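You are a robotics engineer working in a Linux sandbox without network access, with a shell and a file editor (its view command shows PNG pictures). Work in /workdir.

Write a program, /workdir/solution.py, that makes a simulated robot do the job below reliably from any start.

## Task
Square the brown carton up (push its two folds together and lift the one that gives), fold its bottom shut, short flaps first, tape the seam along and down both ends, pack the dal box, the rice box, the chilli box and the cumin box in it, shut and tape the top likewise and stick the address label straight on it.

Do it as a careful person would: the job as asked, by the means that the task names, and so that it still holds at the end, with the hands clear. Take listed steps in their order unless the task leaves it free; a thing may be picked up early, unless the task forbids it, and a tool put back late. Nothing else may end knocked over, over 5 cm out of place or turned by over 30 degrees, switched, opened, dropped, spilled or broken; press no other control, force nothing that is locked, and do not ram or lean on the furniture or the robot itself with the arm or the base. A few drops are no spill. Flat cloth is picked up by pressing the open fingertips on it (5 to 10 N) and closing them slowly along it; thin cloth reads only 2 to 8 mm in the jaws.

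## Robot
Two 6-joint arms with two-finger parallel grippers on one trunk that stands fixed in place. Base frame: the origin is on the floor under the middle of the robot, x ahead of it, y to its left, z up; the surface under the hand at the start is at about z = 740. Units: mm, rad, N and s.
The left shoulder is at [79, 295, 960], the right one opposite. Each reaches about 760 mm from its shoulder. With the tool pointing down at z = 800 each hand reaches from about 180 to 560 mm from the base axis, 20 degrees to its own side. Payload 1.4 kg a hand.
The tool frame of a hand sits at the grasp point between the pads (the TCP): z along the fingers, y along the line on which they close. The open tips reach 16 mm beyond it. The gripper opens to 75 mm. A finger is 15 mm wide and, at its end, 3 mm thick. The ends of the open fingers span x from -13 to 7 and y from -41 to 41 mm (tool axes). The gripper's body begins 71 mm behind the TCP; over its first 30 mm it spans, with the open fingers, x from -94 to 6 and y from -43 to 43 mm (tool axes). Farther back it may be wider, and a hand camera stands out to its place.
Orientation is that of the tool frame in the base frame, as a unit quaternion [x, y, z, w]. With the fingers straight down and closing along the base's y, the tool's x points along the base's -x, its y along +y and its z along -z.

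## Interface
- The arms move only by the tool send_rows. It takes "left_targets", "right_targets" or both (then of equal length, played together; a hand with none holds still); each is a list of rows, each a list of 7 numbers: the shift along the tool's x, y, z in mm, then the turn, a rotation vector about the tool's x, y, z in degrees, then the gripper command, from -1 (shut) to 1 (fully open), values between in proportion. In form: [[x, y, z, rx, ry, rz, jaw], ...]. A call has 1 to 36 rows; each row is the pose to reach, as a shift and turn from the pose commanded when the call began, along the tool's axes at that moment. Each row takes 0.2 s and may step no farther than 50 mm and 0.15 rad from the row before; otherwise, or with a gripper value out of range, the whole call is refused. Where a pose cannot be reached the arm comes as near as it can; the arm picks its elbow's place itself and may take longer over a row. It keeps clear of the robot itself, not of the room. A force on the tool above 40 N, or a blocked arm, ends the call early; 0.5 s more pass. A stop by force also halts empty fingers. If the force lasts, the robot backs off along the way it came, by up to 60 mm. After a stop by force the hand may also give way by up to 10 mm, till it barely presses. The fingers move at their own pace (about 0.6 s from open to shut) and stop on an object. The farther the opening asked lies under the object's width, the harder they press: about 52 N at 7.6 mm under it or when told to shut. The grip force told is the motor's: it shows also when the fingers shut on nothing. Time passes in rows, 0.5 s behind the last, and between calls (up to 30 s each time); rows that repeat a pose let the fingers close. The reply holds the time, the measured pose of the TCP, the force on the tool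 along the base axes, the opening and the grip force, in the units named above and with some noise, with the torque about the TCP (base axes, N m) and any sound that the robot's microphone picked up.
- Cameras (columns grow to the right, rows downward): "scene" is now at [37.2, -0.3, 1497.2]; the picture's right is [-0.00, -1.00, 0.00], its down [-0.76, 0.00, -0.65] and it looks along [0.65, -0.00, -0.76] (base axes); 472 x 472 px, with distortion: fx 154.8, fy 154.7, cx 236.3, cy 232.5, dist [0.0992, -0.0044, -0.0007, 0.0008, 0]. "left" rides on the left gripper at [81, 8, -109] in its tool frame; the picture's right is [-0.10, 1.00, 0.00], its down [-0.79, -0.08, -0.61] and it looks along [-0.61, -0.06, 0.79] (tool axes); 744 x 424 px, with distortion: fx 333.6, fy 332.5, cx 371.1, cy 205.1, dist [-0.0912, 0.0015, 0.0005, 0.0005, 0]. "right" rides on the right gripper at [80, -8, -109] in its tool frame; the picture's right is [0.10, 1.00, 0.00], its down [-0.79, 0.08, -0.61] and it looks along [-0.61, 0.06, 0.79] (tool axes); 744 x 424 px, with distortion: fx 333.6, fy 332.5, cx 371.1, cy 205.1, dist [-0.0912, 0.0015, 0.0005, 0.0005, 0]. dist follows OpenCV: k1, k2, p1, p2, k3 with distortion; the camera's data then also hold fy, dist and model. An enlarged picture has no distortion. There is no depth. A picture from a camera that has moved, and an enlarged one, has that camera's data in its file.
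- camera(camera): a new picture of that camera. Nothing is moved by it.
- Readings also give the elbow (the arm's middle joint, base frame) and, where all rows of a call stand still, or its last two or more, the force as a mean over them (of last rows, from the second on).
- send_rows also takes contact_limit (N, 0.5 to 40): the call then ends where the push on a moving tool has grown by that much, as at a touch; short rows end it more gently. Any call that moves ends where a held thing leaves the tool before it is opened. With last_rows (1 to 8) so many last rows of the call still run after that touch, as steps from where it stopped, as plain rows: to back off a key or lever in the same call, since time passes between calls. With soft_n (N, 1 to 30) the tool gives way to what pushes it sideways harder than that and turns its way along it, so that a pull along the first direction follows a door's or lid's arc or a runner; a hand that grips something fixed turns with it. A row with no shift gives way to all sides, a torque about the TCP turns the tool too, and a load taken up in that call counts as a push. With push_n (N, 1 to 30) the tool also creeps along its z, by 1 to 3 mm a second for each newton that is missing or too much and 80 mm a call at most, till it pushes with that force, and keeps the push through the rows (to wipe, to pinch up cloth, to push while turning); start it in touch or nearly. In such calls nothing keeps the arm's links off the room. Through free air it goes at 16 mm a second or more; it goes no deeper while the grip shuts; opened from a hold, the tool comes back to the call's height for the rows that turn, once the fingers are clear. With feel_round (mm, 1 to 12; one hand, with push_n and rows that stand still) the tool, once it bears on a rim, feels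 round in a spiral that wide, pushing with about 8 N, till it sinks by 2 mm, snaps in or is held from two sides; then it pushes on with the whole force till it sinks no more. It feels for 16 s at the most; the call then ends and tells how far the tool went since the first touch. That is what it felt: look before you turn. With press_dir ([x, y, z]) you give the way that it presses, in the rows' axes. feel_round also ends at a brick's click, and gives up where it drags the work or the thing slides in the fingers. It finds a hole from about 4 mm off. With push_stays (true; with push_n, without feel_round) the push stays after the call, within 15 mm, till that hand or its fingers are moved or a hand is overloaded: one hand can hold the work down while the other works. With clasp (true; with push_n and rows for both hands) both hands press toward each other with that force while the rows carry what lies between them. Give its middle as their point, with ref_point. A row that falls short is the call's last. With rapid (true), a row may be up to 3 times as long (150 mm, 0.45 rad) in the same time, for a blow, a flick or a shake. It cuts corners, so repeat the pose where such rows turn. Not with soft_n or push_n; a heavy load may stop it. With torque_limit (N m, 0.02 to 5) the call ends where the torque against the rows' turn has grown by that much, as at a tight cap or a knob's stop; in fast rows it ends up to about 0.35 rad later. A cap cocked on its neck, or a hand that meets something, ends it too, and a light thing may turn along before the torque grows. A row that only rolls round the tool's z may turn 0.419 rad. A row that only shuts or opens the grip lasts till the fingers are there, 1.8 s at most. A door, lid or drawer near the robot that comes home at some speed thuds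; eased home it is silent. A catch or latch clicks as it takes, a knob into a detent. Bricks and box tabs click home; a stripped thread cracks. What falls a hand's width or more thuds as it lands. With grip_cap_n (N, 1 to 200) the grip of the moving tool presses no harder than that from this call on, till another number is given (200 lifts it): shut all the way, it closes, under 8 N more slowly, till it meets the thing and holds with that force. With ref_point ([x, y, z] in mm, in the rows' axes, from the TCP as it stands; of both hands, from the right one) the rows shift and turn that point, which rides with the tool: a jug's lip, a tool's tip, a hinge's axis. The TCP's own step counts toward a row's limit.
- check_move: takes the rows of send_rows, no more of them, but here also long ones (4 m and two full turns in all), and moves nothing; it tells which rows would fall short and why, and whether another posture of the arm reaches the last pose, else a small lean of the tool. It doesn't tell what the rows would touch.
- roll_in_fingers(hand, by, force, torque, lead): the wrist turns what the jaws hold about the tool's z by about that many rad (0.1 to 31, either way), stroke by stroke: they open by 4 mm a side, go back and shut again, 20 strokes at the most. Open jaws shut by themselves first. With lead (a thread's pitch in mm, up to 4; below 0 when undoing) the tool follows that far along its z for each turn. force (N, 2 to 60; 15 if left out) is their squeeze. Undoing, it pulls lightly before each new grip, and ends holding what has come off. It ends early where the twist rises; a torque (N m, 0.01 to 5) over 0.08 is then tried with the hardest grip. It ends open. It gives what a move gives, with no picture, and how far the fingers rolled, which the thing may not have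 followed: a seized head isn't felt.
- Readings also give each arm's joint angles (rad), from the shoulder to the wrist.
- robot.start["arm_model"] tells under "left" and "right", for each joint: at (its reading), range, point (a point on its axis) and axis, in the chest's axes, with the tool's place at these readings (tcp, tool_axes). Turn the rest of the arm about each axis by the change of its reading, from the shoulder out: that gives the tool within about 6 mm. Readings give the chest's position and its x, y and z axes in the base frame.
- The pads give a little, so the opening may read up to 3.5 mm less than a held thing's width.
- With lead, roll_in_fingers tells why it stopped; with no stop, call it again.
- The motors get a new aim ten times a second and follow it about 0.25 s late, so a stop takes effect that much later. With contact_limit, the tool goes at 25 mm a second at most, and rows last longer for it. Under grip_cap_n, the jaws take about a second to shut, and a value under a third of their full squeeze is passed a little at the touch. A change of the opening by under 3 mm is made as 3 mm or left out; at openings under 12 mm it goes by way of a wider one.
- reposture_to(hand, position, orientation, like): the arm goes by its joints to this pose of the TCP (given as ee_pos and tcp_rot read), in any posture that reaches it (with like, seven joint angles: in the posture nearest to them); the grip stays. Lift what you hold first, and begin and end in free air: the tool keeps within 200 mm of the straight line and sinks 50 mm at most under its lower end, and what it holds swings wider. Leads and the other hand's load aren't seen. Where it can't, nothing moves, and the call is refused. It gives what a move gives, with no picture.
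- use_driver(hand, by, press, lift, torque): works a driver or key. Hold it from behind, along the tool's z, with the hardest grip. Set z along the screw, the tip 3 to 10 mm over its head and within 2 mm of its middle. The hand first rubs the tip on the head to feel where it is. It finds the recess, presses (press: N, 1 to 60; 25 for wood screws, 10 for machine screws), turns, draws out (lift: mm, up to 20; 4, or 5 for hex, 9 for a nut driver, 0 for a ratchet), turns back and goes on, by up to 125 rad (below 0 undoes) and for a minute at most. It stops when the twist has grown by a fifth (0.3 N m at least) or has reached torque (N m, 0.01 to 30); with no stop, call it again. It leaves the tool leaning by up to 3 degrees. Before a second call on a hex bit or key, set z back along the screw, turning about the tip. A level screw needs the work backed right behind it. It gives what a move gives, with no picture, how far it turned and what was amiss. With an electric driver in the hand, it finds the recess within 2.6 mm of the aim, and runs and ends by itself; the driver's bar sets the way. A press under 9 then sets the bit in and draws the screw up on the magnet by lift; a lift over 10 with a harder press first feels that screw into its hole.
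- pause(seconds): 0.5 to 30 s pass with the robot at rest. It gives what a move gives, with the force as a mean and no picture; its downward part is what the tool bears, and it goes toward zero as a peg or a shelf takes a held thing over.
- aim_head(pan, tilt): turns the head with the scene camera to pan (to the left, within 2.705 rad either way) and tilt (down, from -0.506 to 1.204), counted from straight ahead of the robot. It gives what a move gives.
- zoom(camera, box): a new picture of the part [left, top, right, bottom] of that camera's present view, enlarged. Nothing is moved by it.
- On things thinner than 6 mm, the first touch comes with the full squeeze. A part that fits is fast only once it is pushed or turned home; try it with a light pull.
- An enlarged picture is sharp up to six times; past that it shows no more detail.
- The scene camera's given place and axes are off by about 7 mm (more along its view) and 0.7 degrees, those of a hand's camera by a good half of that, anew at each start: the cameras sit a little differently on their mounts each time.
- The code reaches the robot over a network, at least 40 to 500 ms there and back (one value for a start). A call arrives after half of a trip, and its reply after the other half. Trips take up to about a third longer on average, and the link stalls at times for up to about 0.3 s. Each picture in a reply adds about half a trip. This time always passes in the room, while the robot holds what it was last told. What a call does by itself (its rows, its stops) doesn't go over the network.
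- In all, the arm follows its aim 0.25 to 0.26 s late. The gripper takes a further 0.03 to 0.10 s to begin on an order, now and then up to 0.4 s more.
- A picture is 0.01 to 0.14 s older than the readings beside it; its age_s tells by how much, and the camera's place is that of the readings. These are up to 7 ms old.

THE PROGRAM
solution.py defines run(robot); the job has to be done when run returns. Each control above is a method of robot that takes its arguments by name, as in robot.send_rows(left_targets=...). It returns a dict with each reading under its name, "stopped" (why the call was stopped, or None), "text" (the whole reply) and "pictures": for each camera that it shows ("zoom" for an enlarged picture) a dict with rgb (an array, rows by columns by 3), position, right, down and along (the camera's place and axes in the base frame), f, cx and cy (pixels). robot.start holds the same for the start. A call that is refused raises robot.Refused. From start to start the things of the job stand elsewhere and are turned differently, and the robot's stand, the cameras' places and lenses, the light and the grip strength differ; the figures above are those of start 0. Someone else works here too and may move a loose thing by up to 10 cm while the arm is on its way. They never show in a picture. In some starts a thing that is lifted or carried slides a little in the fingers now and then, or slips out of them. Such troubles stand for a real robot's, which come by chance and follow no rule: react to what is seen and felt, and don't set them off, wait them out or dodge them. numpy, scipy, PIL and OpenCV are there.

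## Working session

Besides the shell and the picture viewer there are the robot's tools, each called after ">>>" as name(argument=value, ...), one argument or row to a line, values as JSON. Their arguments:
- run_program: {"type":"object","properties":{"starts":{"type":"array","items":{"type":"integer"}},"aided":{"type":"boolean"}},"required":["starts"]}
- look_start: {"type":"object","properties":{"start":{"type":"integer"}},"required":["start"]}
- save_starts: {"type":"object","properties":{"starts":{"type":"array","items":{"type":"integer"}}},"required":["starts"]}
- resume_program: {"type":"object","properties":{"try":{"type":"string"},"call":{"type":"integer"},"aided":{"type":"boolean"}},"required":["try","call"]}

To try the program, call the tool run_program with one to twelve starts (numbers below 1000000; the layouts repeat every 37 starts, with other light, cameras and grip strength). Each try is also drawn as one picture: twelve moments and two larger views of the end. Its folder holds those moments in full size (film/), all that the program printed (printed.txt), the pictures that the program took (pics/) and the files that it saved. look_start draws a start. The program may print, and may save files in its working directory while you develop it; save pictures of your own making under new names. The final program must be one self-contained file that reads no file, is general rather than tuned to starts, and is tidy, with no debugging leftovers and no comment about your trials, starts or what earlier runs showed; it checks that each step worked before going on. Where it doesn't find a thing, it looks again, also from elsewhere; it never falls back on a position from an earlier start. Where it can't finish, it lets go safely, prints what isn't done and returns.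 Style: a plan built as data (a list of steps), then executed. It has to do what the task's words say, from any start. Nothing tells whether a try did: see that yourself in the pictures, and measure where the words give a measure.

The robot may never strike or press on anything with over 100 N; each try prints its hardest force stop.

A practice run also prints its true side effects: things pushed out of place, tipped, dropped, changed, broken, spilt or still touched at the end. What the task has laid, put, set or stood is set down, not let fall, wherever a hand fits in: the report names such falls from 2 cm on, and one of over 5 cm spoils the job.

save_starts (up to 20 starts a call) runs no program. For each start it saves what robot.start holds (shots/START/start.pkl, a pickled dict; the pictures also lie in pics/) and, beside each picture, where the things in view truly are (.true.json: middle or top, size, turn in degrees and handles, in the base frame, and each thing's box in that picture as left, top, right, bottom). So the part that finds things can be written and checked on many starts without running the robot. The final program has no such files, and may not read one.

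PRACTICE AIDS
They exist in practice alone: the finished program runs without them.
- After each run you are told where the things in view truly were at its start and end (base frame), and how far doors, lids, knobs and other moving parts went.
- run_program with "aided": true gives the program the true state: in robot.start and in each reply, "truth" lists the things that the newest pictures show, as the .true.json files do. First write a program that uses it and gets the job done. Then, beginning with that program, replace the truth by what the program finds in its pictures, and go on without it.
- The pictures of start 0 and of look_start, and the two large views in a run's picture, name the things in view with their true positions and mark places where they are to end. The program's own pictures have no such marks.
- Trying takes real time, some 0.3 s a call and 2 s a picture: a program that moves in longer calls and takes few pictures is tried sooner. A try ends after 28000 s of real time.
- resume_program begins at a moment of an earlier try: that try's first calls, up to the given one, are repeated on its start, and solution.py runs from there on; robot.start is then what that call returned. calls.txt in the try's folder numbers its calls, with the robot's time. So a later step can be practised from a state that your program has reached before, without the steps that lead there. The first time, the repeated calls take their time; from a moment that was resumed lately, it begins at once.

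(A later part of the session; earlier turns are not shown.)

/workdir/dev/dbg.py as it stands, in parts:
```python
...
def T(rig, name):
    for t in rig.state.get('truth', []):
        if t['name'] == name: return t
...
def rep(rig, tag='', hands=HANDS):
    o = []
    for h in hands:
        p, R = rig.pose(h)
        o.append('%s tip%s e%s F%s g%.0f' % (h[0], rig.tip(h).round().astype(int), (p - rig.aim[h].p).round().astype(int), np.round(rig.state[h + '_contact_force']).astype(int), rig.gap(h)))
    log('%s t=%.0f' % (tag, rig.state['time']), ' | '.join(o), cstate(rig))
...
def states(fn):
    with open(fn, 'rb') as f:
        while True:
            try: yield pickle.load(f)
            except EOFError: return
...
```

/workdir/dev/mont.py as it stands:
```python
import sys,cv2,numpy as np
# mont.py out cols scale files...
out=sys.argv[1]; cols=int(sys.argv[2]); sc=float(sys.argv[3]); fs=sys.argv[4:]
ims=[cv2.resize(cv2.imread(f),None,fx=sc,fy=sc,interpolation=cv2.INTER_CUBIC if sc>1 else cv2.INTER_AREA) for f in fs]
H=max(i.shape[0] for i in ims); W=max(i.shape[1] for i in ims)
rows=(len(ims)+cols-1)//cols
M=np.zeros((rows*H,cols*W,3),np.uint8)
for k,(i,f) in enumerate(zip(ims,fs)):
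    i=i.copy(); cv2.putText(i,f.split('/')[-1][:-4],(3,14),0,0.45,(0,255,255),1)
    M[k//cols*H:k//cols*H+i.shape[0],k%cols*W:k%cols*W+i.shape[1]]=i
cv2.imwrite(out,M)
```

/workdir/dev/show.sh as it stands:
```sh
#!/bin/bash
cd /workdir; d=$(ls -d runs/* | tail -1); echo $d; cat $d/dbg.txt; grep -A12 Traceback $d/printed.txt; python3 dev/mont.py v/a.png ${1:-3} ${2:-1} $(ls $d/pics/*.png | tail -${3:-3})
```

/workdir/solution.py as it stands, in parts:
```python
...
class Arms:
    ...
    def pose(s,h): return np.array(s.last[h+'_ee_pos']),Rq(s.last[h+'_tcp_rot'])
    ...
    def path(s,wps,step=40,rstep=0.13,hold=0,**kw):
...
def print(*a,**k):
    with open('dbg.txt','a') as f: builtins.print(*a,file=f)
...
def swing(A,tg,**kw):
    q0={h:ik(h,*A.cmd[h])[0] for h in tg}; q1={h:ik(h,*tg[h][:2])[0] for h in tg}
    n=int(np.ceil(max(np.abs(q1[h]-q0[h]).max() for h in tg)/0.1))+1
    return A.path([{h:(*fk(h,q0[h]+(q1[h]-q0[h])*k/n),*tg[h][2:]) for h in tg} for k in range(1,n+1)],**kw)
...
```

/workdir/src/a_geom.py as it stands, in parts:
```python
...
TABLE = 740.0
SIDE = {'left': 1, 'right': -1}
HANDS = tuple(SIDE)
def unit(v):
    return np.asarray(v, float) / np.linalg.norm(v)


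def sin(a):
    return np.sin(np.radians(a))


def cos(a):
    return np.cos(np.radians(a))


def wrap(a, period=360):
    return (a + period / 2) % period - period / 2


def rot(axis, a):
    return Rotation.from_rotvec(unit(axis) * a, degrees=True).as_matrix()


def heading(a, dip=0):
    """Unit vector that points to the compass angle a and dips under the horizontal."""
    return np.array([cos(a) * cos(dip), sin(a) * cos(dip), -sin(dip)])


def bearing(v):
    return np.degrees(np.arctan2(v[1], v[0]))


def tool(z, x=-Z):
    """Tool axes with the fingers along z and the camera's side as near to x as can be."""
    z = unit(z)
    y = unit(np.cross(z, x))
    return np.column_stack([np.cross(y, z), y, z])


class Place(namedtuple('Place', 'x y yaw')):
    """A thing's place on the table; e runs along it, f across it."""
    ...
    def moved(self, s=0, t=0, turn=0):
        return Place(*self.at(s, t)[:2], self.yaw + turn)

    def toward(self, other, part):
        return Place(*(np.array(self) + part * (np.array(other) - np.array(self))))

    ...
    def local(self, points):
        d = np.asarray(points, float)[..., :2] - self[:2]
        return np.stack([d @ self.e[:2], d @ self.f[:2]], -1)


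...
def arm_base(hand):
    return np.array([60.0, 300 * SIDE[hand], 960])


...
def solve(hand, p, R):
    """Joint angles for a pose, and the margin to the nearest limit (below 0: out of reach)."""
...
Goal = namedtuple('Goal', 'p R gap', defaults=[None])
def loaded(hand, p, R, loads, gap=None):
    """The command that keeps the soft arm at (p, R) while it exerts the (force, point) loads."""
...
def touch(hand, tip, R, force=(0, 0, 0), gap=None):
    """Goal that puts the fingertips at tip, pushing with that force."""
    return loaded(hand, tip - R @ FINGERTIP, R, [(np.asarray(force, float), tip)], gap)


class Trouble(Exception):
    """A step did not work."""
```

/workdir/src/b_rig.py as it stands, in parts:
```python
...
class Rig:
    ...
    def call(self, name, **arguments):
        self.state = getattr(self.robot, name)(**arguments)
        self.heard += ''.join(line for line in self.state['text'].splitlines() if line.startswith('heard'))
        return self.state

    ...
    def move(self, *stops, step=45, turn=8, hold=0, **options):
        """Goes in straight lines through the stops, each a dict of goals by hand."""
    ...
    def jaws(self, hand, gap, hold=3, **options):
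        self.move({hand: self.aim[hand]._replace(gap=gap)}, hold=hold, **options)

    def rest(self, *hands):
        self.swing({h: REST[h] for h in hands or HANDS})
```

View /workdir/v/a.png

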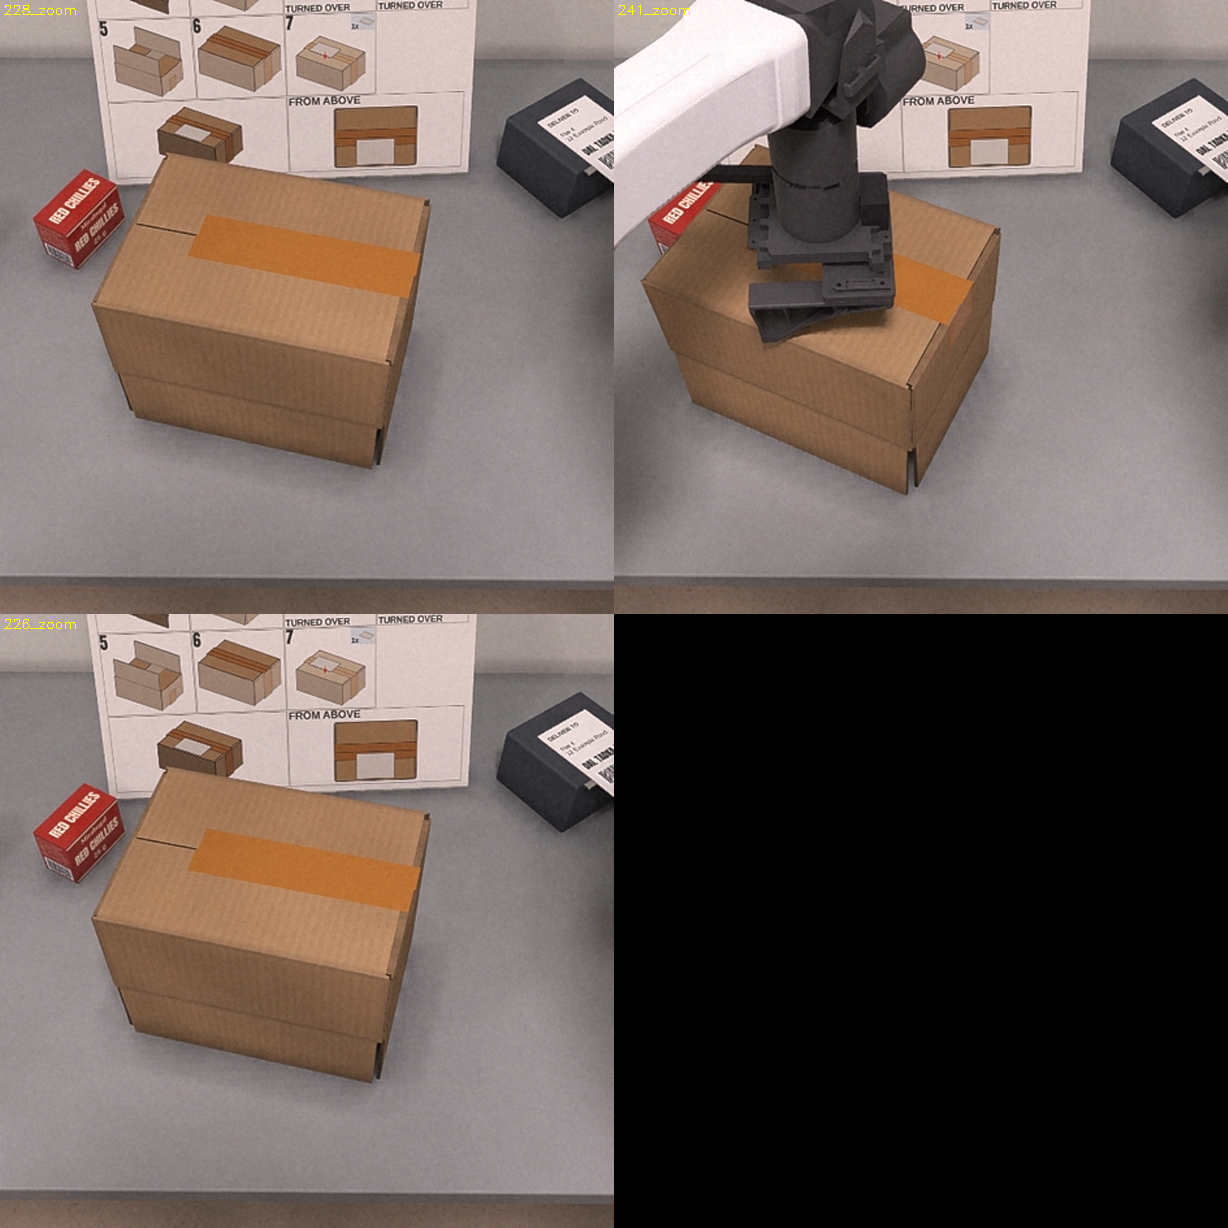

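```bash
cd /workdir; cat > src/d_poses.py <<'EOF'


# ---------------------------------------------------------------- how the hands meet the things

ROLLER, ROLLER_RADIUS = np.array([196.0, 33, -6]), 12  # in the tool's axes, with the gun held for taping
GUN_MIDDLE, GUN_WEIGHT = np.array([60.0, 0, -6]), 3.8


def eased(hand, p, R, point=(0, 0, 0)):
    """Goal with the point of the tool at p, tilted outward as far as the wrist needs."""
    across = heading(bearing(p - arm_base(hand)) - 90)
    goals = [Goal(p - tilted @ point, tilted) for tilted in (rot(across, a) @ R for a in range(0, 70, 3))]
    return next((g for g in goals if solve(hand, g.p, g.R)[1] > 3), goals[0])


def on_gun(place, taping, lift=0, held=False, gap=None):
    """The right hand on the handle of the lying gun; for taping its camera faces the roller."""
    R = tool(-Z, place.e if taping else -place.e)
    p, R, _ = eased('right', place.at(-55 if taping else -80, 17, 763 + lift), R)
    return {'right': loaded('right', p, R, [(held * GUN_WEIGHT * Z, place.at(5, 17, p[2]))], gap)}


def rolling(c, s, t, z, force=(0, 0, 0), lean=3):
    """The gun upright, with its roller at (s, t, z) of the carton c."""
    R = tool(c.f, -heading(c.yaw, -90 + lean))
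    at = c.at(s, t, z)
    p = at - R @ ROLLER
    return {'right': loaded('right', p, R, [(GUN_WEIGHT * Z, p + R @ GUN_MIDDLE), (np.array(force), at)])}


def holding(c, z, down, back=0, gap=60, s=45, t=0):
    """The left fingers flat on both long flaps."""
    R = tool(heading(c.yaw + 189, 20))
    tip = c.at(s, t, z + 2)
    return {'left': loaded('left', tip - R @ [7, 0, 16], R, [(-down * Z - back * c.e, tip)], gap)}


def squeezing(c, line, z, force=0, out=0):
    """Both fingertips on opposite walls, on the line through the middle with that bearing."""
    along = np.abs(c.local(c.at() + heading(line)))
    radius = 1 / max(along / [END, HALF]) + out
    goals = {}
    for h, s in SIDE.items():
        tip = c.at(0, 0, z) + s * radius * heading(line)
        arm = bearing(tip - arm_base(h))
        aim = arm + np.clip(wrap(line + 90 + 90 * s - arm), -50, 50)
        goals[h] = touch(h, tip, tool(heading(aim, 30)), -s * force * heading(line), 0)
    return goals


def clasping(c, z, roll, force=0, out=0, weight=0.5):
    """The carton on a spit: the shut left fingers as a pivot, the open right ones to drive it."""
    goals = {}
    for h, s in SIDE.items():
        axis = unit(-s * c.e + 0.1 * c.f - 0.1 * Z)
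        R = rot(axis, -s * roll) @ tool(axis, c.f)
        goals[h] = touch(h, c.at(s * (END + out), 0, z), R, -s * force * c.e + weight * Z * (force > 0), 0 if s > 0 else 56)
    return goals


def on_short_flaps(c, z, angle, off=0, force=0, hands=HANDS, t=0):
    """A fingertip on the outside of each short flap, which is folded by that angle."""
    goals = {}
    for h in hands:
        s = SIDE[h]
        up, outside = cos(angle) * Z - s * sin(angle) * c.e, sin(angle) * Z + s * cos(angle) * c.e
        R = tool(heading(c.yaw + 90 + 107 * s, np.interp(angle, [0, 60, 90, 150], [12, 15, 25, 65])))
        goals[h] = touch(h, c.at(118 * s, t, z) + 60 * up + (6 + off) * outside, R, -force * outside, 0)
    return goals


def on_long_flaps(c, z, angle, off=0, force=0, hands=HANDS, back=0, lean=0.22):
    """The flat of the left fingers on the near long flap, of the right fingers on the far one."""
    goals = {}
    for h in hands:
        s = SIDE[h]
        up, outside = cos(angle) * Z + s * sin(angle) * c.f, sin(angle) * Z - s * cos(angle) * c.f
        slant = lean if s > 0 else np.interp(angle, [0, 60], [0.05, lean])
        R = tool(-s * c.e - slant * outside + 0.15 * sin(angle) * c.f - 0.05 * Z, -outside)
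        goals[h] = touch(h, c.at(s * back, -83 * s, z) + 65 * up + (11 + off) * outside, R, -force * outside, 0)
    return goals
EOF
cat >> src/a_geom.py <<'EOF'


# ---------------------------------------------------------------- the things

END, HALF, HEIGHT, FLAP = 122, 87, 105, 86  # the carton: half its length, half its width, its walls, its flaps
FACE = {'bottom': TABLE + HEIGHT + FLAP - 2, 'top': TABLE + HEIGHT}  # height of the side that is being shut
BOXES = {'dal': (100, 50, 66), 'rice': (100, 50, 66), 'chilli': (85, 45, 60), 'cumin': (85, 45, 60)}
EOF
cat > src/e_job.py <<'EOF'


# ---------------------------------------------------------------- the steps

class Job:
    def __init__(self, robot):
        self.rig = Rig(robot)
        self.eyes = Eyes(self.rig)
        self.spot = self.carton = self.gun = self.gun_home = self.gun_park = None
        self.roller_error = np.array([-8.0, 4, -8])

    def look(self, shape):
        self.carton = self.eyes.carton(self.carton, shape)
        return self.carton

    # -- the gun

    def take_gun(self, taping=True):
        rig = self.rig
        for attempt in range(3):
            self.gun = self.eyes.gun(self.gun)
            rig.swing(on_gun(self.gun, taping, 130, gap=70), on_gun(self.gun, taping, 60))
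            rig.move(on_gun(self.gun, taping), step=15, hold=2)
            rig.jaws('right', 0)
            if 15 < rig.gap('right') < 32:
                rig.move(on_gun(self.gun, taping, 40, True), step=15)
                return
            rig.jaws('right', 70)
            rig.move(on_gun(self.gun, taping, 130))
            rig.rest('right')
        raise Trouble('could not take the tape gun')

    def lay_gun(self, place, taping=True):
        rig = self.rig
        rig.swing(on_gun(place, taping, 110 if taping else 40, True), on_gun(place, taping, 30, True))
        rig.move(on_gun(place, taping, 0, True), on_gun(place, taping), step=10, hold=1)
        rig.jaws('right', 70)
        rig.move(on_gun(place, taping, 130))
        self.gun = place
        rig.rest('right')

    # -- taping

    def hold_down(self, side):
        c, z = self.look(side), FACE[side]
        self.rig.swing(holding(c, z + 70, 0, s=110), holding(c, z + 15, 0))
        self.rig.move(holding(c, z, 0), holding(c, z, 14), step=8, hold=1)

    def let_go(self, side):
        self.rig.move(holding(self.carton, FACE[side] + 10, 0), holding(self.carton, FACE[side] + 70, 0, s=130), step=20)
        self.rig.rest('left')

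    def tape_half(self, side):
        """Rolls tape up the right end and on to just past the middle of the seam."""
        rig, c, top = self.rig, self.look(side), FACE[side]
        self.take_gun()
        rig.move(on_gun(self.gun, True, 190, True))
        aim = Place(*(c.at() - self.roller_error)[:2], c.yaw)
        z = top - self.roller_error[2]
        wall = -END - ROLLER_RADIUS
        rig.swing(rolling(aim, -260, 0, z + 30))
        rig.move(rolling(aim, wall - 30, 0, z - 55), hold=1)
        grep(self, 'beside')
        rig.heard = ''
        rig.move(rolling(aim, wall, 0, z - 55), {**rolling(aim, wall, 0, z - 55, 6 * c.e), **holding(c, top, 14, 4)}, step=6, hold=1)
        grep(self, 'wall')
        rig.move(rolling(aim, wall, 0, z - 4, 6 * c.e), step=6)
        rig.move(rolling(aim, wall, 0, z + 19, 4 * c.e), {**rolling(aim, -113, 0, z + 15), **holding(c, top, 14)}, step=5, hold=1)
        grep(self, 'over')
        rig.move(rolling(aim, -113, 0, z + ROLLER_RADIUS, -8 * Z), step=6, hold=1)
        grep(self, 'top')
        rig.move(rolling(aim, 15, 0, z + ROLLER_RADIUS, -8 * Z), step=8, hold=1)
        grep(self, 'mid')
        rig.move(rolling(aim, 10, 0, z + 25), rolling(aim, 0, 0, z + 110), step=20)
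        rig.move(rolling(aim, -260, 0, z + 70))
        self.let_go(side)
        self.lay_gun(self.gun_park)

    # -- moving the carton

    def slide(self, side, line, to):
        """Takes the carton lightly between two fingertips and slides it to another place."""
        rig, c, z = self.rig, self.carton, FACE[side] - 40
        rig.move(squeezing(c, line, z, out=25))
        rig.move(squeezing(c, line, z), squeezing(c, line, z, 4), step=8, hold=1)
        turn = to.yaw - c.yaw
        rig.move(*[squeezing(c.toward(to, k), line + k * turn, z, 4) for k in np.linspace(0, 1, 3 + int(abs(turn) / 7))[1:]], step=15, hold=1)
        rig.move(squeezing(to, line + turn, z), squeezing(to, line + turn, z, out=25), step=12)
        self.carton = to
        return line + turn

    def turn_round(self, side):
        rig, z = self.rig, FACE[side] - 40
        line = self.look(side).yaw
        rig.swing(squeezing(self.carton, line, z + 60, out=70))
        for yaw, normal in ((135, 0), (225, 90), (180 + self.spot.yaw, 180)):
            c = self.look(side)
            rig.move(*[squeezing(c, a, z, out=30) for a in np.linspace(line, c.yaw - normal, 10)])
            line = self.slide(side, c.yaw - normal, self.spot._replace(yaw=yaw))
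            grep(self, 'turned')
        self.carton = self.spot
        rig.move(squeezing(self.carton, line, z + 60, out=70))
        rig.rest()

    def flip(self):
        rig, c = self.rig, self.look('bottom')
        low, high, end = FACE['bottom'] - 74, 908, TABLE + 74
        rig.swing(clasping(c, low + 80, 0, out=50))
        rig.move(clasping(c, low, 0, out=25))
        rig.move(clasping(c, low, 0), clasping(c, low, 0, 10), step=8, hold=1)
        grep(self, 'clasped')
        rig.move(clasping(self.spot, high, 0, 10), step=10, hold=1)
        for roll in (45, 90, 135, 180):
            rig.move(clasping(self.spot, high, roll, 10), turn=5, hold=1)
            grep(self, 'roll', True)
        rig.move(clasping(self.spot, end - 4, 180, 10, weight=0), step=10, hold=1)
        grep(self, 'down')
        rig.move(clasping(self.spot, end, 180), clasping(self.spot, end, 180, out=25), step=8)
        rig.move(clasping(self.spot, end + 130, 180, out=50))
        self.carton = self.spot
        rig.rest()
EOF
cat > dev/truth.py <<'EOF'


class TruthEyes:
    def __init__(self, rig): self.rig = rig; self._scene = None
    def zoom(self, P, half):
        if self._scene is None: self._scene = self.rig.call('camera', camera='scene')['pictures']['scene']
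        c = self._scene; d = (np.array(P) - c['position']) @ np.array([c['right'], c['down'], c['along']]).T
        x = d[:2] / d[2]; u = c['f'] * x * (1 + 0.099 * (x @ x)) + [c['cx'], c['cy']]; w = half * c['f'] / np.linalg.norm(d)
        return self.rig.call('zoom', camera='scene', box=[int(v) for v in np.clip([u[0] - w, u[1] - w, u[0] + w, u[1] + w], 0, 472)])
    def carton(self, guess, shape):
        self.zoom(guess.at(0, 0, 860), 260); t = T(self.rig, 'brown carton inside')
        if t is None: return guess
        p = Place(*t['top'][:2], guess.yaw + wrap(t['yaw'] - guess.yaw, 180))
        if shape in ('flat', 'tube'): p = p.moved(t=44.5)
        log('   carton', np.round(p), 'guess', np.round(guess)); return p
    def gun(self, guess):
        self.zoom(guess.at(0, 0, 770), 260); t = T(self.rig, 'red tape gun')
        if t is None: return guess
        log('   gun', t['centre'], t['yaw'], t['tilt'], 'guess', np.round(guess))
        return Place(*t['centre'][:2], t['yaw'])
    def box(self, name, guess):
        self.zoom(guess.at(0, 0, 770), 200); t = T(self.rig, name + ' box')
        return guess if t is None else Place(*t['centre'][:2], t['yaw'])
    def label(self, guess):
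        self.zoom(guess.at(0, 0, 815), 160); t = T(self.rig, 'address label'); log('   label', t)
        return guess if t is None else Place(*t['centre'][:2], t['yaw'])
def gun_true(rig):
    t = T(rig, 'red tape gun')
    if t is None or 'handles' not in t: return None
    p, R = rig.pose('right'); u0, w0 = R[:, 0], -R[:, 2]; G0 = np.column_stack([u0, np.cross(u0, w0), w0]); c = np.array(t['centre'], float)
    def f(x):
        G = Rotation.from_rotvec(x).as_matrix() @ G0
        return np.r_[G @ [-93.5, 17, 0] - (t['handles'][0] - c), 1.5 * (np.degrees(np.arccos(G[2, 2])) - t['tilt']), (G[:2, 0] @ [-sin(t['yaw']), cos(t['yaw'])]) * 90, x * 2]
    G = Rotation.from_rotvec(least_squares(f, np.zeros(3)).x).as_matrix() @ G0
    return c + G @ [141, 50, 0], p + R @ ROLLER
def grep(job, tag, pic=False):
    rig = job.rig
    if pic: TruthEyes.zoom(DEVEYES(rig), job.carton.at(0, 0, 870), 260)
    rep(rig, tag)
    if 10 < rig.gap('right') < 35 and rig.pose('right')[0][2] > 900:
        g = gun_true(rig)
        if g: log('      roller true', job.carton.local(g[0]).round(), round(g[0][2]), 'err', (g[0] - g[1]).round())
_de = []
def DEVEYES(rig):
    if not _de: _de.append(TruthEyes(rig))
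    return _de[0]
if 'Eyes' not in globals(): Eyes = TruthEyes
EOF
cat > dev/b.sh <<'EOF'
#!/bin/bash
# b.sh experiment.py : truth eyes unless V=1
cd /workdir
if [ -n "$V" ]; then S=$(ls src/*.py | grep -v z_); else S=$(ls src/*.py | grep -v -e z_ -e c_); fi
cat $S dev/dbg.py dev/truth.py "$@" > solution.py
EOF
chmod +x dev/b.sh
cat > dev/dry2.py <<'EOF'
"""dry2.py [run call] : runs solution.py against a kinematic stand-in; reports reach and clearances"""
import sys,pickle,os,builtins,traceback,numpy as np
g={}; exec(open('/workdir/solution.py').read(),g); Rot=g['Rotation']; SIDE=g['SIDE']
seen=set()
def log(*a):
    if '!!' in str(a[0]): print(*a)
g['log']=log; g['save_state']=lambda r:None
def hand_pts(gap,h):
    P=[]
    for z,x0,t in ((16,-6,3),(0,-22,5),(-20,-42,13),(-40,-65,25),(-50,-94,28),(-65,-94,28)):
        for x in np.linspace(x0,7,4):
            for s in (1,-1): P+=[[x,s*(gap/2+t),z],[x,s*gap/2,z]]
    P+=[[x,y,z] for x in np.linspace(-94,6,5) for y in (-43,-20,0,20,43) for z in (-70,-88)]
    P+=[[-44+30*np.cos(a),30*np.sin(a),z] for a in np.arange(0,6.28,0.785) for z in (-110,-140,-170,-195)]
    P+=[[x,8*SIDE[h]+y,z] for x in (65,95) for y in(-12,12) for z in (-105,-132)]+[[30,0,-120]]
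    return np.array(P,float)
def body(h,p,R,gap):
    P=p+hand_pts(gap,h)@R.T; j=g['chain'](h,g['solve'](h,p,R)[0])[2]; a=[j[k][0] for k in (2,3,4)]
    L=np.vstack([np.linspace(a[0],a[1],8),np.linspace(a[1],a[2],3)])
    return np.vstack([P,L]),np.r_[np.zeros(len(P)),np.full(len(L),35.)]
class Fake:
    class Refused(Exception): pass
    def __init__(s,aim,t): s.c={h:list(aim[h]) for h in aim}; s.t=t; s.n=0; s.start=s.rd(); s.rows=[]
    def rd(s):
        o={'time':s.t,'stopped':None,'text':'heard: rip','truth':[]}
        for h,(p,R,gap) in s.c.items():
            o.update({h+'_ee_pos':list(p),h+'_tcp_rot':Rot.from_matrix(R).as_quat(),h+'_contact_force':[0,0,0],h+'_wrist_torque':[0,0,0],h+'_finger_gap':max(gap,g.get('DRYGAP',{'left':46,'right':22})[h]),h+'_grip_force':0})
        o['pictures']={k:dict(position=np.array([37,0,1497.]),right=[0,-1,0],down=[-.76,0,-.65],along=[.65,0,-.76],f=155,cx=236,cy=232) for k in ('scene','left','right','zoom')}
        return o
    def send_rows(s,**k):
        c0={h:list(v) for h,v in s.c.items()}; hs=[h for h in SIDE if h+'_targets' in k]; n=len(k[hs[0]+'_targets']); low=near=1e9; s.n+=1
        for i in range(n):
            for h in hs:
                r=np.array(k[h+'_targets'][i]); p,R,_=c0[h]; new=[p+R@r[:3],R@Rot.from_rotvec(r[3:6],degrees=True).as_matrix(),(r[6]+1)*37.5]
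                assert np.linalg.norm(new[0]-s.c[h][0])<50 and Rot.from_matrix(new[1].T@s.c[h][1]).magnitude()<0.15
                s.c[h]=new
            B={h:body(h,*s.c[h]) for h in SIDE}; low=min(low,*[(B[h][0][:,2]-B[h][1]).min() for h in hs])
            near=min(near,(np.linalg.norm(B['left'][0][:,None]-B['right'][0][None],axis=2)-B['left'][1][:,None]-B['right'][1]).min())
            s.rows.append(([f.name+':%d'%f.lineno for f in traceback.extract_stack() if f.name not in ('<module>','run','send','send_rows','call','move','swing')],{h:B[h][0] for h in SIDE}))
        if low<750 or near<25: print('  low %.0f near %.0f'%(low,near),s.rows[-1][0])
        s.t+=n*.2+.7; return s.rd()
    def __getattr__(s,n): return lambda **k:s.rd()
best=None
if len(sys.argv)>2:
    run,call=sys.argv[1],int(sys.argv[2]); t=[float(l.split()[1]) for l in open('/workdir/runs/%s/calls.txt'%run) if l.split()[0]==str(call)][0]
    for r in [run]+sorted(os.listdir('/workdir/runs'))[::-1]:
        fn='/workdir/runs/%s/state2.pkl'%r
        if best or not os.path.exists(fn): continue
        for e in g['states'](fn):
            if -0.06<t-e[0]<4: best=e
def restore(job):
    g['JOB'][0]=job
    if best: job.rig.aim=g['unpack'](best[2]); vars(job).update(g['unpack'](best[3]))
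g['restore']=restore; g['Eyes']=g['TruthEyes']; os.makedirs('/tmp/dry',exist_ok=True); os.chdir('/tmp/dry')
F=Fake(g['unpack'](best[2]) if best else {h:r._replace(gap=75) for h,r in g['REST'].items()},0); g['run'](F); print('dry ok',round(F.t),'s',F.n,'calls')
pickle.dump(F.rows,open('/tmp/dry/rows.pkl','wb'))
EOF
cat > dev/x1.py <<'EOF'
def run(robot):
    job = Job(robot); restore(job); rig = job.rig
    job.spot = Place(445, 0, 88); job.carton = Place(496, 35, 77); job.gun_park = Place(400, -340, -80).moved(80, -17)
    job.gun_home = Place(477, -354, 3)
    rig.rest('left')
    job.lay_gun(job.gun_park)
    job.turn_round('bottom')
    job.hold_down('bottom')
    job.tape_half('bottom')
    job.flip()
    job.look('top'); grep(job, 'end')
EOF
dev/b.sh dev/x1.py; python3 dev/dry2.py
```

```text
  low 747 near 550 ['lay_gun:358']
  low 747 near 557 ['lay_gun:359', 'jaws:236']
  low 747 near 327 ['tape_half:378', 'take_gun:345']
  low 747 near 328 ['tape_half:378', 'take_gun:346', 'jaws:236']
  low 747 near 550 ['tape_half:399', 'lay_gun:358']
  low 747 near 557 ['tape_half:399', 'lay_gun:359', 'jaws:236']
  !! reach left 1 2 [450. 186. 953.] [ -8.  40. 101.  79.   7. 117.] 0.5 ['run', 'flip', 'swing']
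  !! reach right 1 2 [ 421. -182.  972.] [ -8.  27. 119.  41.   6. 117.] 0.5 ['run', 'flip', 'swing']
  !! reach left 10 11 [433. 158. 893.] [ -4.  43. 115.  28.   6. 117.] 0.5 ['<module>', 'run', 'flip']
  !! reach right 4 11 [ 428. -174.  910.] [ -6.  28. 131.   8.   6. 176.] -58.0 ['<module>', 'run', 'flip']
  !! reach left 4 16 [438. 150. 866.] [ -2.  40. 125.   2.   6. 176.] -57.8 ['<module>', 'run', 'flip']
  !! reach right 12 16 [ 434. -128.  855.] [   2.   41.  139.  -55.    8. -118.] 0.3 ['<module>', 'run', 'flip']
  !! reach left 3 7 [432. 118. 878.] [   3.   32.  129.  -14.    4. -117.] 0.5 ['<module>', 'run', 'flip']
  !! reach right 2 7 [ 426. -117.  886.] [   3.   34.  139.  -50.    6. -117.] 0.5 ['<module>', 'run', 'flip']
  !! reach left 2 3 [448. 188. 944.] [ -8.  53.  73.  87.   7. -35.] 0.5 ['<module>', 'run', 'flip']
dry ok 174 s 60 calls
```

```bash
cd /workdir; python3 - <<'EOF'
import re
s=open('src/d_poses.py').read()
s=s.replace("axis = unit(-s * c.e + 0.1 * c.f - 0.1 * Z)","axis = unit(-s * c.e + (0.13 + out / 300) * c.f - 0.08 * Z)")
open('src/d_poses.py','w').write(s)
s=open('src/e_job.py').read()
a=s.index("    def flip(self):")
s=s[:a]+'''    def flip(self):
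        rig, c = self.rig, self.look('bottom')
        low, high, end = FACE['bottom'] - 74, 908, TABLE + 74
        rig.swing(clasping(c, low + 60, 12, out=60))
        rig.move(clasping(c, low, 12, out=25))
        rig.move(clasping(c, low, 12), clasping(c, low, 12, 10), step=8, hold=1)
        grep(self, 'clasped')
        rig.move(clasping(self.spot, high, 12, 10), step=10, hold=1)
        for roll in (57, 102, 147, 192):
            rig.move(*[clasping(self.spot, high, a, 10) for a in range(roll - 40, roll + 1, 5)], hold=1)
            grep(self, 'roll', True)
        rig.move(clasping(self.spot, end - 4, 192, 10, weight=0), step=10, hold=1)
        grep(self, 'down')
        rig.move(clasping(self.spot, end, 192), clasping(self.spot, end, 192, out=25), step=8)
        rig.move(clasping(self.spot, end + 90, 170, out=70))
        self.carton = self.spot
        rig.rest()
'''
open('src/e_job.py','w').write(s)
EOF
sed -i 's/Place(445, 0, 88)/Place(445, 0, 90)/' dev/x1.py; dev/b.sh dev/x1.py; python3 dev/dry2.py
```

```text
  low 747 near 550 ['lay_gun:358']
  low 747 near 557 ['lay_gun:359', 'jaws:236']
  low 747 near 327 ['tape_half:378', 'take_gun:345']
  low 747 near 327 ['tape_half:378', 'take_gun:346', 'jaws:236']
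  low 747 near 550 ['tape_half:399', 'lay_gun:358']
  low 747 near 557 ['tape_half:399', 'lay_gun:359', 'jaws:236']
  low 741 near 205 ['flip:438']
  low 743 near 217 ['flip:440']
dry ok 167 s 59 calls
```

```bash
cd /workdir; python3 - <<'EOF'
s=open('src/e_job.py').read()
s=s.replace(", 12, out=60",", 20, out=60").replace("low, 12","low, 3").replace("high, 12","high, 3").replace("(57, 102, 147, 192)","(48, 93, 138, 183)").replace(", 192",", 183")
open('src/e_job.py','w').write(s)
s=open('src/d_poses.py').read()
s=s.replace("0 if s > 0 else 56","0 if s > 0 else 50")
open('src/d_poses.py','w').write(s)
EOF
dev/b.sh dev/x1.py; python3 dev/dry2.py | grep -v 747
```

```text
  !! reach left 6 9 [433. 122. 862.] [   3.   43.  138.  -61.    6. -117.] 0.5 ['<module>', 'run', 'flip']
  !! reach right 6 9 [ 433. -122.  862.] [   3.   43.  138.  -61.    6. -117.] 0.5 ['<module>', 'run', 'flip']
  !! reach left 0 7 [429. 116. 873.] [   3.   40.  138.  -59.    5. -117.] 0.6 ['<module>', 'run', 'flip']
  !! reach right 1 7 [ 429. -116.  881.] [   3.   38.  138.  -57.    5. -117.] 0.6 ['<module>', 'run', 'flip']
dry ok 167 s 59 calls
```

```bash
cd /workdir; sed -i 's/low, 3/low, 8/g; s/high, 3,/high, 8,/; s/(48, 93, 138, 183)/(53, 98, 143, 188)/; s/, 183/, 188/g' src/e_job.py; dev/b.sh dev/x1.py; python3 dev/dry2.py | grep -v 747
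```

```text
dry ok 167 s 59 calls
```

>>> resume_program(
  try="045_start16",
  call=174,
  aided=true,
)

```text
start 16: the program crashed; ended at 355 s after 2 calls; force stops 0; side effects: none; picture: runs/047_start16/film.png
truly, at the start (base frame, mm): dal box middle [372.0, 427.0, 773.0], turned 86.0 degrees; brown carton inside top [401.0, 131.0, 828.0], turned -102.0 degrees; rice box middle [542.0, 328.0, 773.0], turned 105.0 degrees; chilli box middle [669.0, 252.0, 770.0], turned -30.0 degrees; cumin box middle [648.0, 404.0, 770.0], turned -69.0 degrees; address label middle [752.0, -316.0, 815.0], turned -53.0 degrees; brown carton back bottom flap middle [319.0, -26.0, 752.0], turned to 0.0 degrees (shut 90.0, open 0.0); brown carton back wall middle [411.0, -45.0, 752.0], turned to 178.0 degrees (shut 90.0, open 0.0); brown carton left bottom flap middle [364.0, 174.0, 749.0], turned to 0.0 degrees (shut 90.0, open 0.0); brown carton front bottom flap middle [353.0, 141.0, 742.0], turned to 0.0 degrees (shut 90.0, open 0.0); brown carton left wall middle [452.0, 156.0, 749.0], turned to 2.0 degrees (shut 90.0, open 0.0); brown carton back top flap middle [503.0, -63.0, 752.0], turned to 0.0 degrees (shut 90.0, open 0.0); brown carton left top flap middle [540.0, 138.0, 749.0], turned to 0.0 degrees (shut 90.0, open 0.0); brown carton front top flap middle [537.0, 103.0, 742.0], turned to 0.0 degrees (shut 90.0, open 0.0); red tape gun middle [477.0, -354.0, 769.0], turned 3.0 degrees
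truly, at the end (base frame, mm): brown carton middle [412.0, 55.0, 876.0], turned -103.0 degrees; dal box middle [374.0, 440.0, 773.0], turned 89.0 degrees; brown carton inside top [496.0, 35.0, 921.0], turned -103.0 degrees; rice box middle [474.0, 516.0, 773.0], turned 95.0 degrees; chilli box middle [669.0, 252.0, 770.0], turned -30.0 degrees; cumin box middle [648.0, 404.0, 770.0], turned -69.0 degrees; address label middle [752.0, -316.0, 815.0], turned -53.0 degrees; brown carton right wall middle [468.0, -84.0, 876.0], turned to 89.4 degrees (shut 90.0, open 0.0); brown carton right top flap middle [468.0, -84.0, 787.0], turned to 0.0 degrees (shut 90.0, open 0.0); red tape gun middle [641.0, -581.0, 768.0], turned -173.0 degrees; brown carton right bottom flap middle [478.0, -42.0, 923.0], turned to 90.0 degrees (shut 90.0, open 0.0); brown carton left wall middle [524.0, 153.0, 876.0], turned to 89.4 degrees (shut 90.0, open 0.0); brown carton left bottom flap middle [514.0, 111.0, 923.0], turned to 90.0 degrees (shut 90.0, open 0.0); brown carton front bottom flap middle [454.0, 45.0, 927.0], turned to 90.2 degrees (shut 90.0, open 0.0); label feeder middle [773.0, -301.0, 777.0], turned -53.0 degrees; brown carton left top flap middle [524.0, 153.0, 787.0], turned to -0.0 degrees (shut 90.0, open 0.0)
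truly, parts that move: brown carton back bottom flap turns from 90 (shut) to 0 (open) degrees: 0 at the start, 0 to 90.2 on the way, 90.2 at the end; brown carton back wall turns from 90 (shut) to 0 (open) degrees: 178 at the start, 178 to 178 on the way, 178 at the end; brown carton left bottom flap turns from 90 (shut) to 0 (open) degrees: 0 at the start, 0 to 90 on the way, 90 at the end; brown carton front bottom flap turns from 90 (shut) to 0 (open) degrees: 0 at the start, 0 to 90.2 on the way, 90.2 at the end; brown carton left wall turns from 90 (shut) to 0 (open) degrees: 2 at the start, 2 to 89.4 on the way, 89.4 at the end; brown carton back top flap turns from 90 (shut) to 0 (open) degrees: 0 at the start, 0 to 0 on the way, 0 at the end; brown carton left top flap turns from 90 (shut) to 0 (open) degrees: 0 at the start, 0 to 0 on the way, -0 at the end; brown carton front top flap turns from 90 (shut) to 0 (open) degrees: 0 at the start, 0 to 1.5 on the way, 1.5 at the end
Traceback (most recent call last):
  File "solution.py", line 567, in run
    job.lay_gun(job.gun_park)
    ~~~~~~~~~~~^^^^^^^^^^^^^^
  File "solution.py", line 357, in lay_gun
    rig.swing(on_gun(place, taping, 110 if taping else 40, True), on_gun(place, taping, 30, True))
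    ~~~~~~~~~^^^^^^^^^^^^^^^^^^^^^^^^^^^^^^^^^^^^^^^^^^^^^^^^^^^^^^^^^^^^^^^^^^^^^^^^^^^^^^^^^^^^^
  File "solution.py", line 229, in swing
    self.move(*self.arc(goals), *stops, **options)
    ~~~~~~~~~^^^^^^^^^^^^^^^^^^^^^^^^^^^^^^^^^^^^^
  File "solution.py", line 205, in move
    self.send(rows[first:first + 36], options)
    ~~~~~~~~~^^^^^^^^^^^^^^^^^^^^^^^^^^^^^^^^^
  File "solution.py", line 471, in send
    try: _send(self, rows, options)
         ~~~~~^^^^^^^^^^^^^^^^^^^^^
  File "solution.py", line 219, in send
    raise Trouble('a move ended early: %s' % (reply['stopped'] or 'out of reach'))
<run_path>.Trouble: a move ended early: stopped in row 29 (right hand): the held thing left the tool; the commanded pose is now the measured one
```

```bash
cd /workdir; dev/show.sh 4 0.7 12 | cut -c1-260
```

```text
runs/047_start16
restored 346.4 346.4
  ## 355 stopped in row 29 (right hand): the held thing left the tool; the commanded pose is now the measured one heard: thud stopped in row 29 (right hand): the held thing left the tool; the commanded pose is now the measured one
Traceback (most recent call last):
  File "solution.py", line 567, in run
    job.lay_gun(job.gun_park)
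    ~~~~~~~~~~~^^^^^^^^^^^^^^
  File "solution.py", line 357, in lay_gun
    rig.swing(on_gun(place, taping, 110 if taping else 40, True), on_gun(place, taping, 30, True))
    ~~~~~~~~~^^^^^^^^^^^^^^^^^^^^^^^^^^^^^^^^^^^^^^^^^^^^^^^^^^^^^^^^^^^^^^^^^^^^^^^^^^^^^^^^^^^^^
  File "solution.py", line 229, in swing
    self.move(*self.arc(goals), *stops, **options)ls: cannot access 'runs/047_start16/pics/*.png': No such file or directory
Traceback (most recent call last):
  File "/workdir/dev/mont.py", line 5, in <module>
    H=max(i.shape[0] for i in ims); W=max(i.shape[1] for i in ims)
ValueError: max() iterable argument is empty
```

View /workdir/runs/047_start16/film.png

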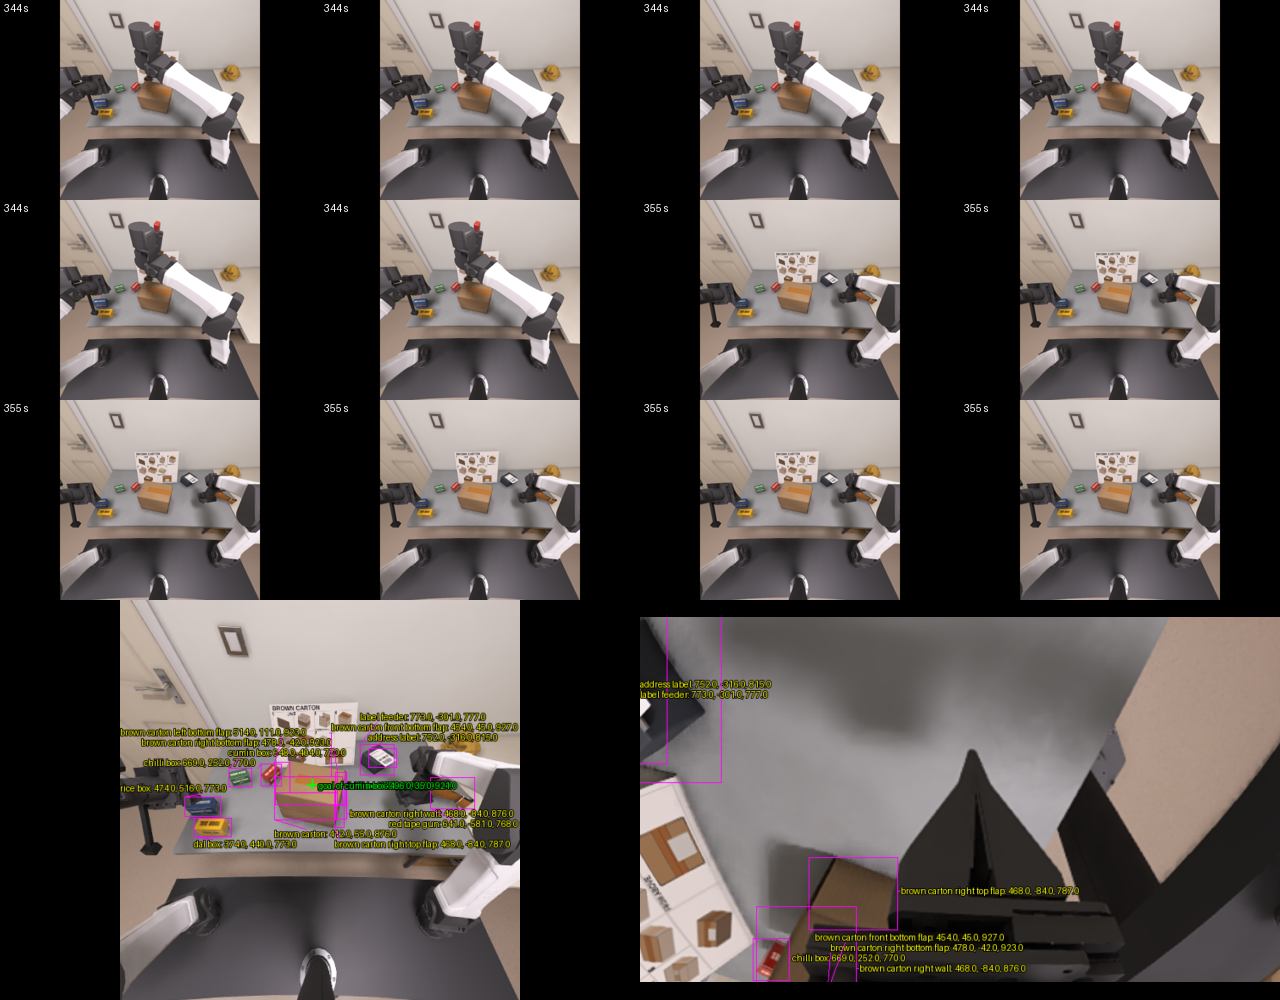

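```bash
cd /workdir; cat > /tmp/t.py <<'EOF'
g={}; exec(open('/workdir/solution.py').read(),g); globals().update(g)
import pickle
es=[e for e in states('/workdir/runs/045_start16/state.pkl') if e[0]<347]; e=es[-1]; print(e[0],e[3])
class R_: pass
rig=Rig.__new__(Rig); rig.aim={h:Goal(*e[2][h],0) for h in HANDS}
st=rig.arc(on_gun(Place(400,-340,-80).moved(80,-17),True,110,True))
for k,s in enumerate(st):
    p,R,_=s['right']; print(k,p.round(),(p+R@ROLLER).round(),solve('right',p,R)[0].round())
for e in states('/workdir/runs/047_start16/state2.pkl'): print(e[0],e[1])
EOF
python3 /tmp/t.py
```

```text
346.4 {'left': 0.17333333333333334, 'right': -1}
0 [ 433. -291. 1266.] [ 431. -281. 1067.] [ 13. -24. 103.  10. 116.  -7.]
1 [ 445. -297. 1234.] [ 417. -314. 1038.] [ 12. -21. 103.  14. 114. -14.]
2 [ 455. -303. 1203.] [ 402. -348. 1017.] [ 11. -18. 103.  17. 112. -21.]
3 [ 462. -311. 1173.] [ 387. -380. 1002.] [ 10. -15. 104.  20. 111. -28.]
4 [ 467. -318. 1143.] [ 375. -410.  993.] [  8. -12. 104.  23. 109. -35.]
5 [ 470. -326. 1114.] [ 365. -439.  989.] [  7.  -9. 104.  26. 107. -41.]
6 [ 471. -334. 1085.] [ 359. -464.  986.] [  6.  -6. 105.  29. 106. -48.]
7 [ 470. -341. 1057.] [ 357. -488.  985.] [  5.  -3. 105.  32. 104. -55.]
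8 [ 467. -348. 1030.] [ 359. -508.  983.] [  4.  -0. 105.  35. 102. -62.]
9 [ 462. -354. 1003.] [ 365. -526.  979.] [  2.   3. 105.  38. 101. -69.]
10 [ 456. -360.  977.] [ 373. -541.  971.] [  1.   6. 106.  41.  99. -76.]
11 [ 447. -364.  952.] [ 383. -552.  960.] [  0.   9. 106.  44.  97. -83.]
12 [ 437. -368.  928.] [ 394. -561.  944.] [ -1.  12. 106.  47.  96. -90.]
13 [ 425. -370.  905.] [ 404. -567.  923.] [ -2.  15. 107.  50.  94. -97.]
14 [ 412. -371.  883.] [ 413. -570.  897.] [  -4.   18.  107.   53.   92. -104.]
348.1 [ 332.2  369.  1039.   423.6 -285.4 1266.4]
354.8 [ 331.4  369.9 1039.4  419.4 -368.8  896.2]
```

```bash
cd /workdir; cat > dev/x2.py <<'EOF'
def run(robot):
    job = Job(robot); restore(job); rig = job.rig
    job.spot = Place(445, 0, 90); job.carton = Place(496, 35, 77); job.gun_park = Place(400, -340, -80).moved(80, -17)
    st = rig.arc(on_gun(job.gun_park, True, 110, True))
    for k in range(0, len(st), 2):
        rig.move(*st[k:k + 2], hold=1)
        job.eyes.zoom(rig.pose('right')[0] + rig.pose('right')[1] @ [60, 0, 0], 300)
        g = gun_true(rig); log(k, rig.gap('right'), rig.state['right_grip_force'], T(rig, 'red tape gun'), g and ((g[0] - g[1]) @ rig.pose('right')[1]).round())
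EOF
dev/b.sh dev/x2.py; sed -i 's/^cd \/workdir; d=/cd \/workdir; d=/; s/grep -A12 Traceback $d\/printed.txt;/tail -3 $d\/printed.txt | cut -c1-200;/' dev/show.sh
```

```text
(no output)
```

>>> resume_program(
  try="045_start16",
  call=174,
  aided=true,
)

```text
start 16: the program crashed; ended at 350 s after 3 calls; force stops 0; side effects: kit gun is still touched; picture: runs/048_start16/film.png
truly, at the start (base frame, mm): dal box middle [372.0, 427.0, 773.0], turned 86.0 degrees; brown carton inside top [401.0, 131.0, 828.0], turned -102.0 degrees; rice box middle [542.0, 328.0, 773.0], turned 105.0 degrees; chilli box middle [669.0, 252.0, 770.0], turned -30.0 degrees; cumin box middle [648.0, 404.0, 770.0], turned -69.0 degrees; address label middle [752.0, -316.0, 815.0], turned -53.0 degrees; brown carton back bottom flap middle [319.0, -26.0, 752.0], turned to 0.0 degrees (shut 90.0, open 0.0); brown carton back wall middle [411.0, -45.0, 752.0], turned to 178.0 degrees (shut 90.0, open 0.0); brown carton left bottom flap middle [364.0, 174.0, 749.0], turned to 0.0 degrees (shut 90.0, open 0.0); brown carton front bottom flap middle [353.0, 141.0, 742.0], turned to 0.0 degrees (shut 90.0, open 0.0); brown carton left wall middle [452.0, 156.0, 749.0], turned to 2.0 degrees (shut 90.0, open 0.0); brown carton back top flap middle [503.0, -63.0, 752.0], turned to 0.0 degrees (shut 90.0, open 0.0); brown carton left top flap middle [540.0, 138.0, 749.0], turned to 0.0 degrees (shut 90.0, open 0.0); brown carton front top flap middle [537.0, 103.0, 742.0], turned to 0.0 degrees (shut 90.0, open 0.0); red tape gun middle [477.0, -354.0, 769.0], turned 3.0 degrees
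truly, at the end (base frame, mm): brown carton middle [412.0, 55.0, 876.0], turned -103.0 degrees; dal box middle [374.0, 440.0, 773.0], turned 89.0 degrees; brown carton inside top [496.0, 35.0, 921.0], turned -103.0 degrees; rice box middle [474.0, 516.0, 773.0], turned 95.0 degrees; chilli box middle [669.0, 252.0, 770.0], turned -30.0 degrees; cumin box middle [648.0, 404.0, 770.0], turned -69.0 degrees; address label middle [752.0, -316.0, 815.0], turned -53.0 degrees; red tape gun middle [425.0, -325.0, 1152.0], turned -134.0 degrees; brown carton left wall middle [524.0, 153.0, 876.0], turned to 89.4 degrees (shut 90.0, open 0.0); brown carton left bottom flap middle [514.0, 111.0, 923.0], turned to 90.0 degrees (shut 90.0, open 0.0); brown carton front bottom flap middle [454.0, 45.0, 927.0], turned to 90.2 degrees (shut 90.0, open 0.0); brown carton left top flap middle [524.0, 153.0, 787.0], turned to -0.0 degrees (shut 90.0, open 0.0); brown carton back bottom flap middle [538.0, 24.0, 927.0], turned to 90.2 degrees (shut 90.0, open 0.0); brown carton right bottom flap middle [478.0, -42.0, 923.0], turned to 90.0 degrees (shut 90.0, open 0.0); brown carton front top flap middle [413.0, 55.0, 783.0], turned to 1.5 degrees (shut 90.0, open 0.0); brown carton right wall middle [468.0, -84.0, 876.0], turned to 89.4 degrees (shut 90.0, open 0.0)
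truly, parts that move: brown carton back bottom flap turns from 90 (shut) to 0 (open) degrees: 0 at the start, 0 to 90.2 on the way, 90.2 at the end; brown carton back wall turns from 90 (shut) to 0 (open) degrees: 178 at the start, 178 to 178 on the way, 178 at the end; brown carton left bottom flap turns from 90 (shut) to 0 (open) degrees: 0 at the start, 0 to 90 on the way, 90 at the end; brown carton front bottom flap turns from 90 (shut) to 0 (open) degrees: 0 at the start, 0 to 90.2 on the way, 90.2 at the end; brown carton left wall turns from 90 (shut) to 0 (open) degrees: 2 at the start, 2 to 89.4 on the way, 89.4 at the end; brown carton back top flap turns from 90 (shut) to 0 (open) degrees: 0 at the start, 0 to 0 on the way, 0 at the end; brown carton left top flap turns from 90 (shut) to 0 (open) degrees: 0 at the start, 0 to 0 on the way, -0 at the end; brown carton front top flap turns from 90 (shut) to 0 (open) degrees: 0 at the start, 0 to 1.5 on the way, 1.5 at the end
Traceback (most recent call last):
  File "solution.py", line 569, in run
    g = gun_true(rig); log(k, rig.gap('right'), rig.state['right_grip_force'], T(rig, 'red tape gun'), g and ((g[0] - g[1]) @ rig.pose('right')[1]).round())
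  File "solution.py", line 544, in gun_true
    p, R = rig.pose('right'); u0, w0 = R[:, 0], -R[:, 2]; G0 = np.column_stack([u0, np.cross(u0, w0), w0]); c = np.array(t['centre'], float)
           ~~~~~~~~^^^^^^^^^
  File "solution.py", line 172, in pose
    return np.array(self.state[hand + '_ee_pos']), Rotation.from_quat(self.state[hand + '_tcp_rot']).as_matrix()
                    ~~~~~~~~~~^^^^^^^^^^^^^^^^^^
KeyError: 'right_ee_pos'
```

```bash
cd /workdir; dev/show.sh 4 0.7 8 | sed "s/'name.*'centre'//; s/'size[^]]*]//; s/'foot.*'box[^]]*]//" | cut -c1-260
```

```text
runs/048_start16
restored 346.4 346.4
    return np.array(self.state[hand + '_ee_pos']), Rotation.from_quat(self.state[hand + '_tcp_rot']).as_matrix()
                    ~~~~~~~~~~^^^^^^^^^^^^^^^^^^
KeyError: 'right_ee_pos'
```

```bash
cd /workdir; python3 - <<'EOF'
s=open('src/b_rig.py').read()
s=s.replace("self.state = getattr(self.robot, name)(**arguments)","self.state = {**self.state, **getattr(self.robot, name)(**arguments)}")
open('src/b_rig.py','w').write(s)
s=open('dev/dbg.py').read()
s+='''
def guarded(f):
    def run(robot):
        try: f(robot)
        except Exception: log(traceback.format_exc()[-700:])
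    return run
'''
open('dev/dbg.py','w').write(s)
s=open('dev/b.sh').read()
s+='echo "raw_run = run; run = guarded(run)" >> solution.py\n'
open('dev/b.sh','w').write(s)
s=open('dev/dry2.py').read()
s=s.replace("g['run'](F)","g['raw_run'](F)")
open('dev/dry2.py','w').write(s)
EOF
dev/b.sh dev/x2.py; python3 dev/dry2.py
```

```text
dry ok 11 s 7 calls
```

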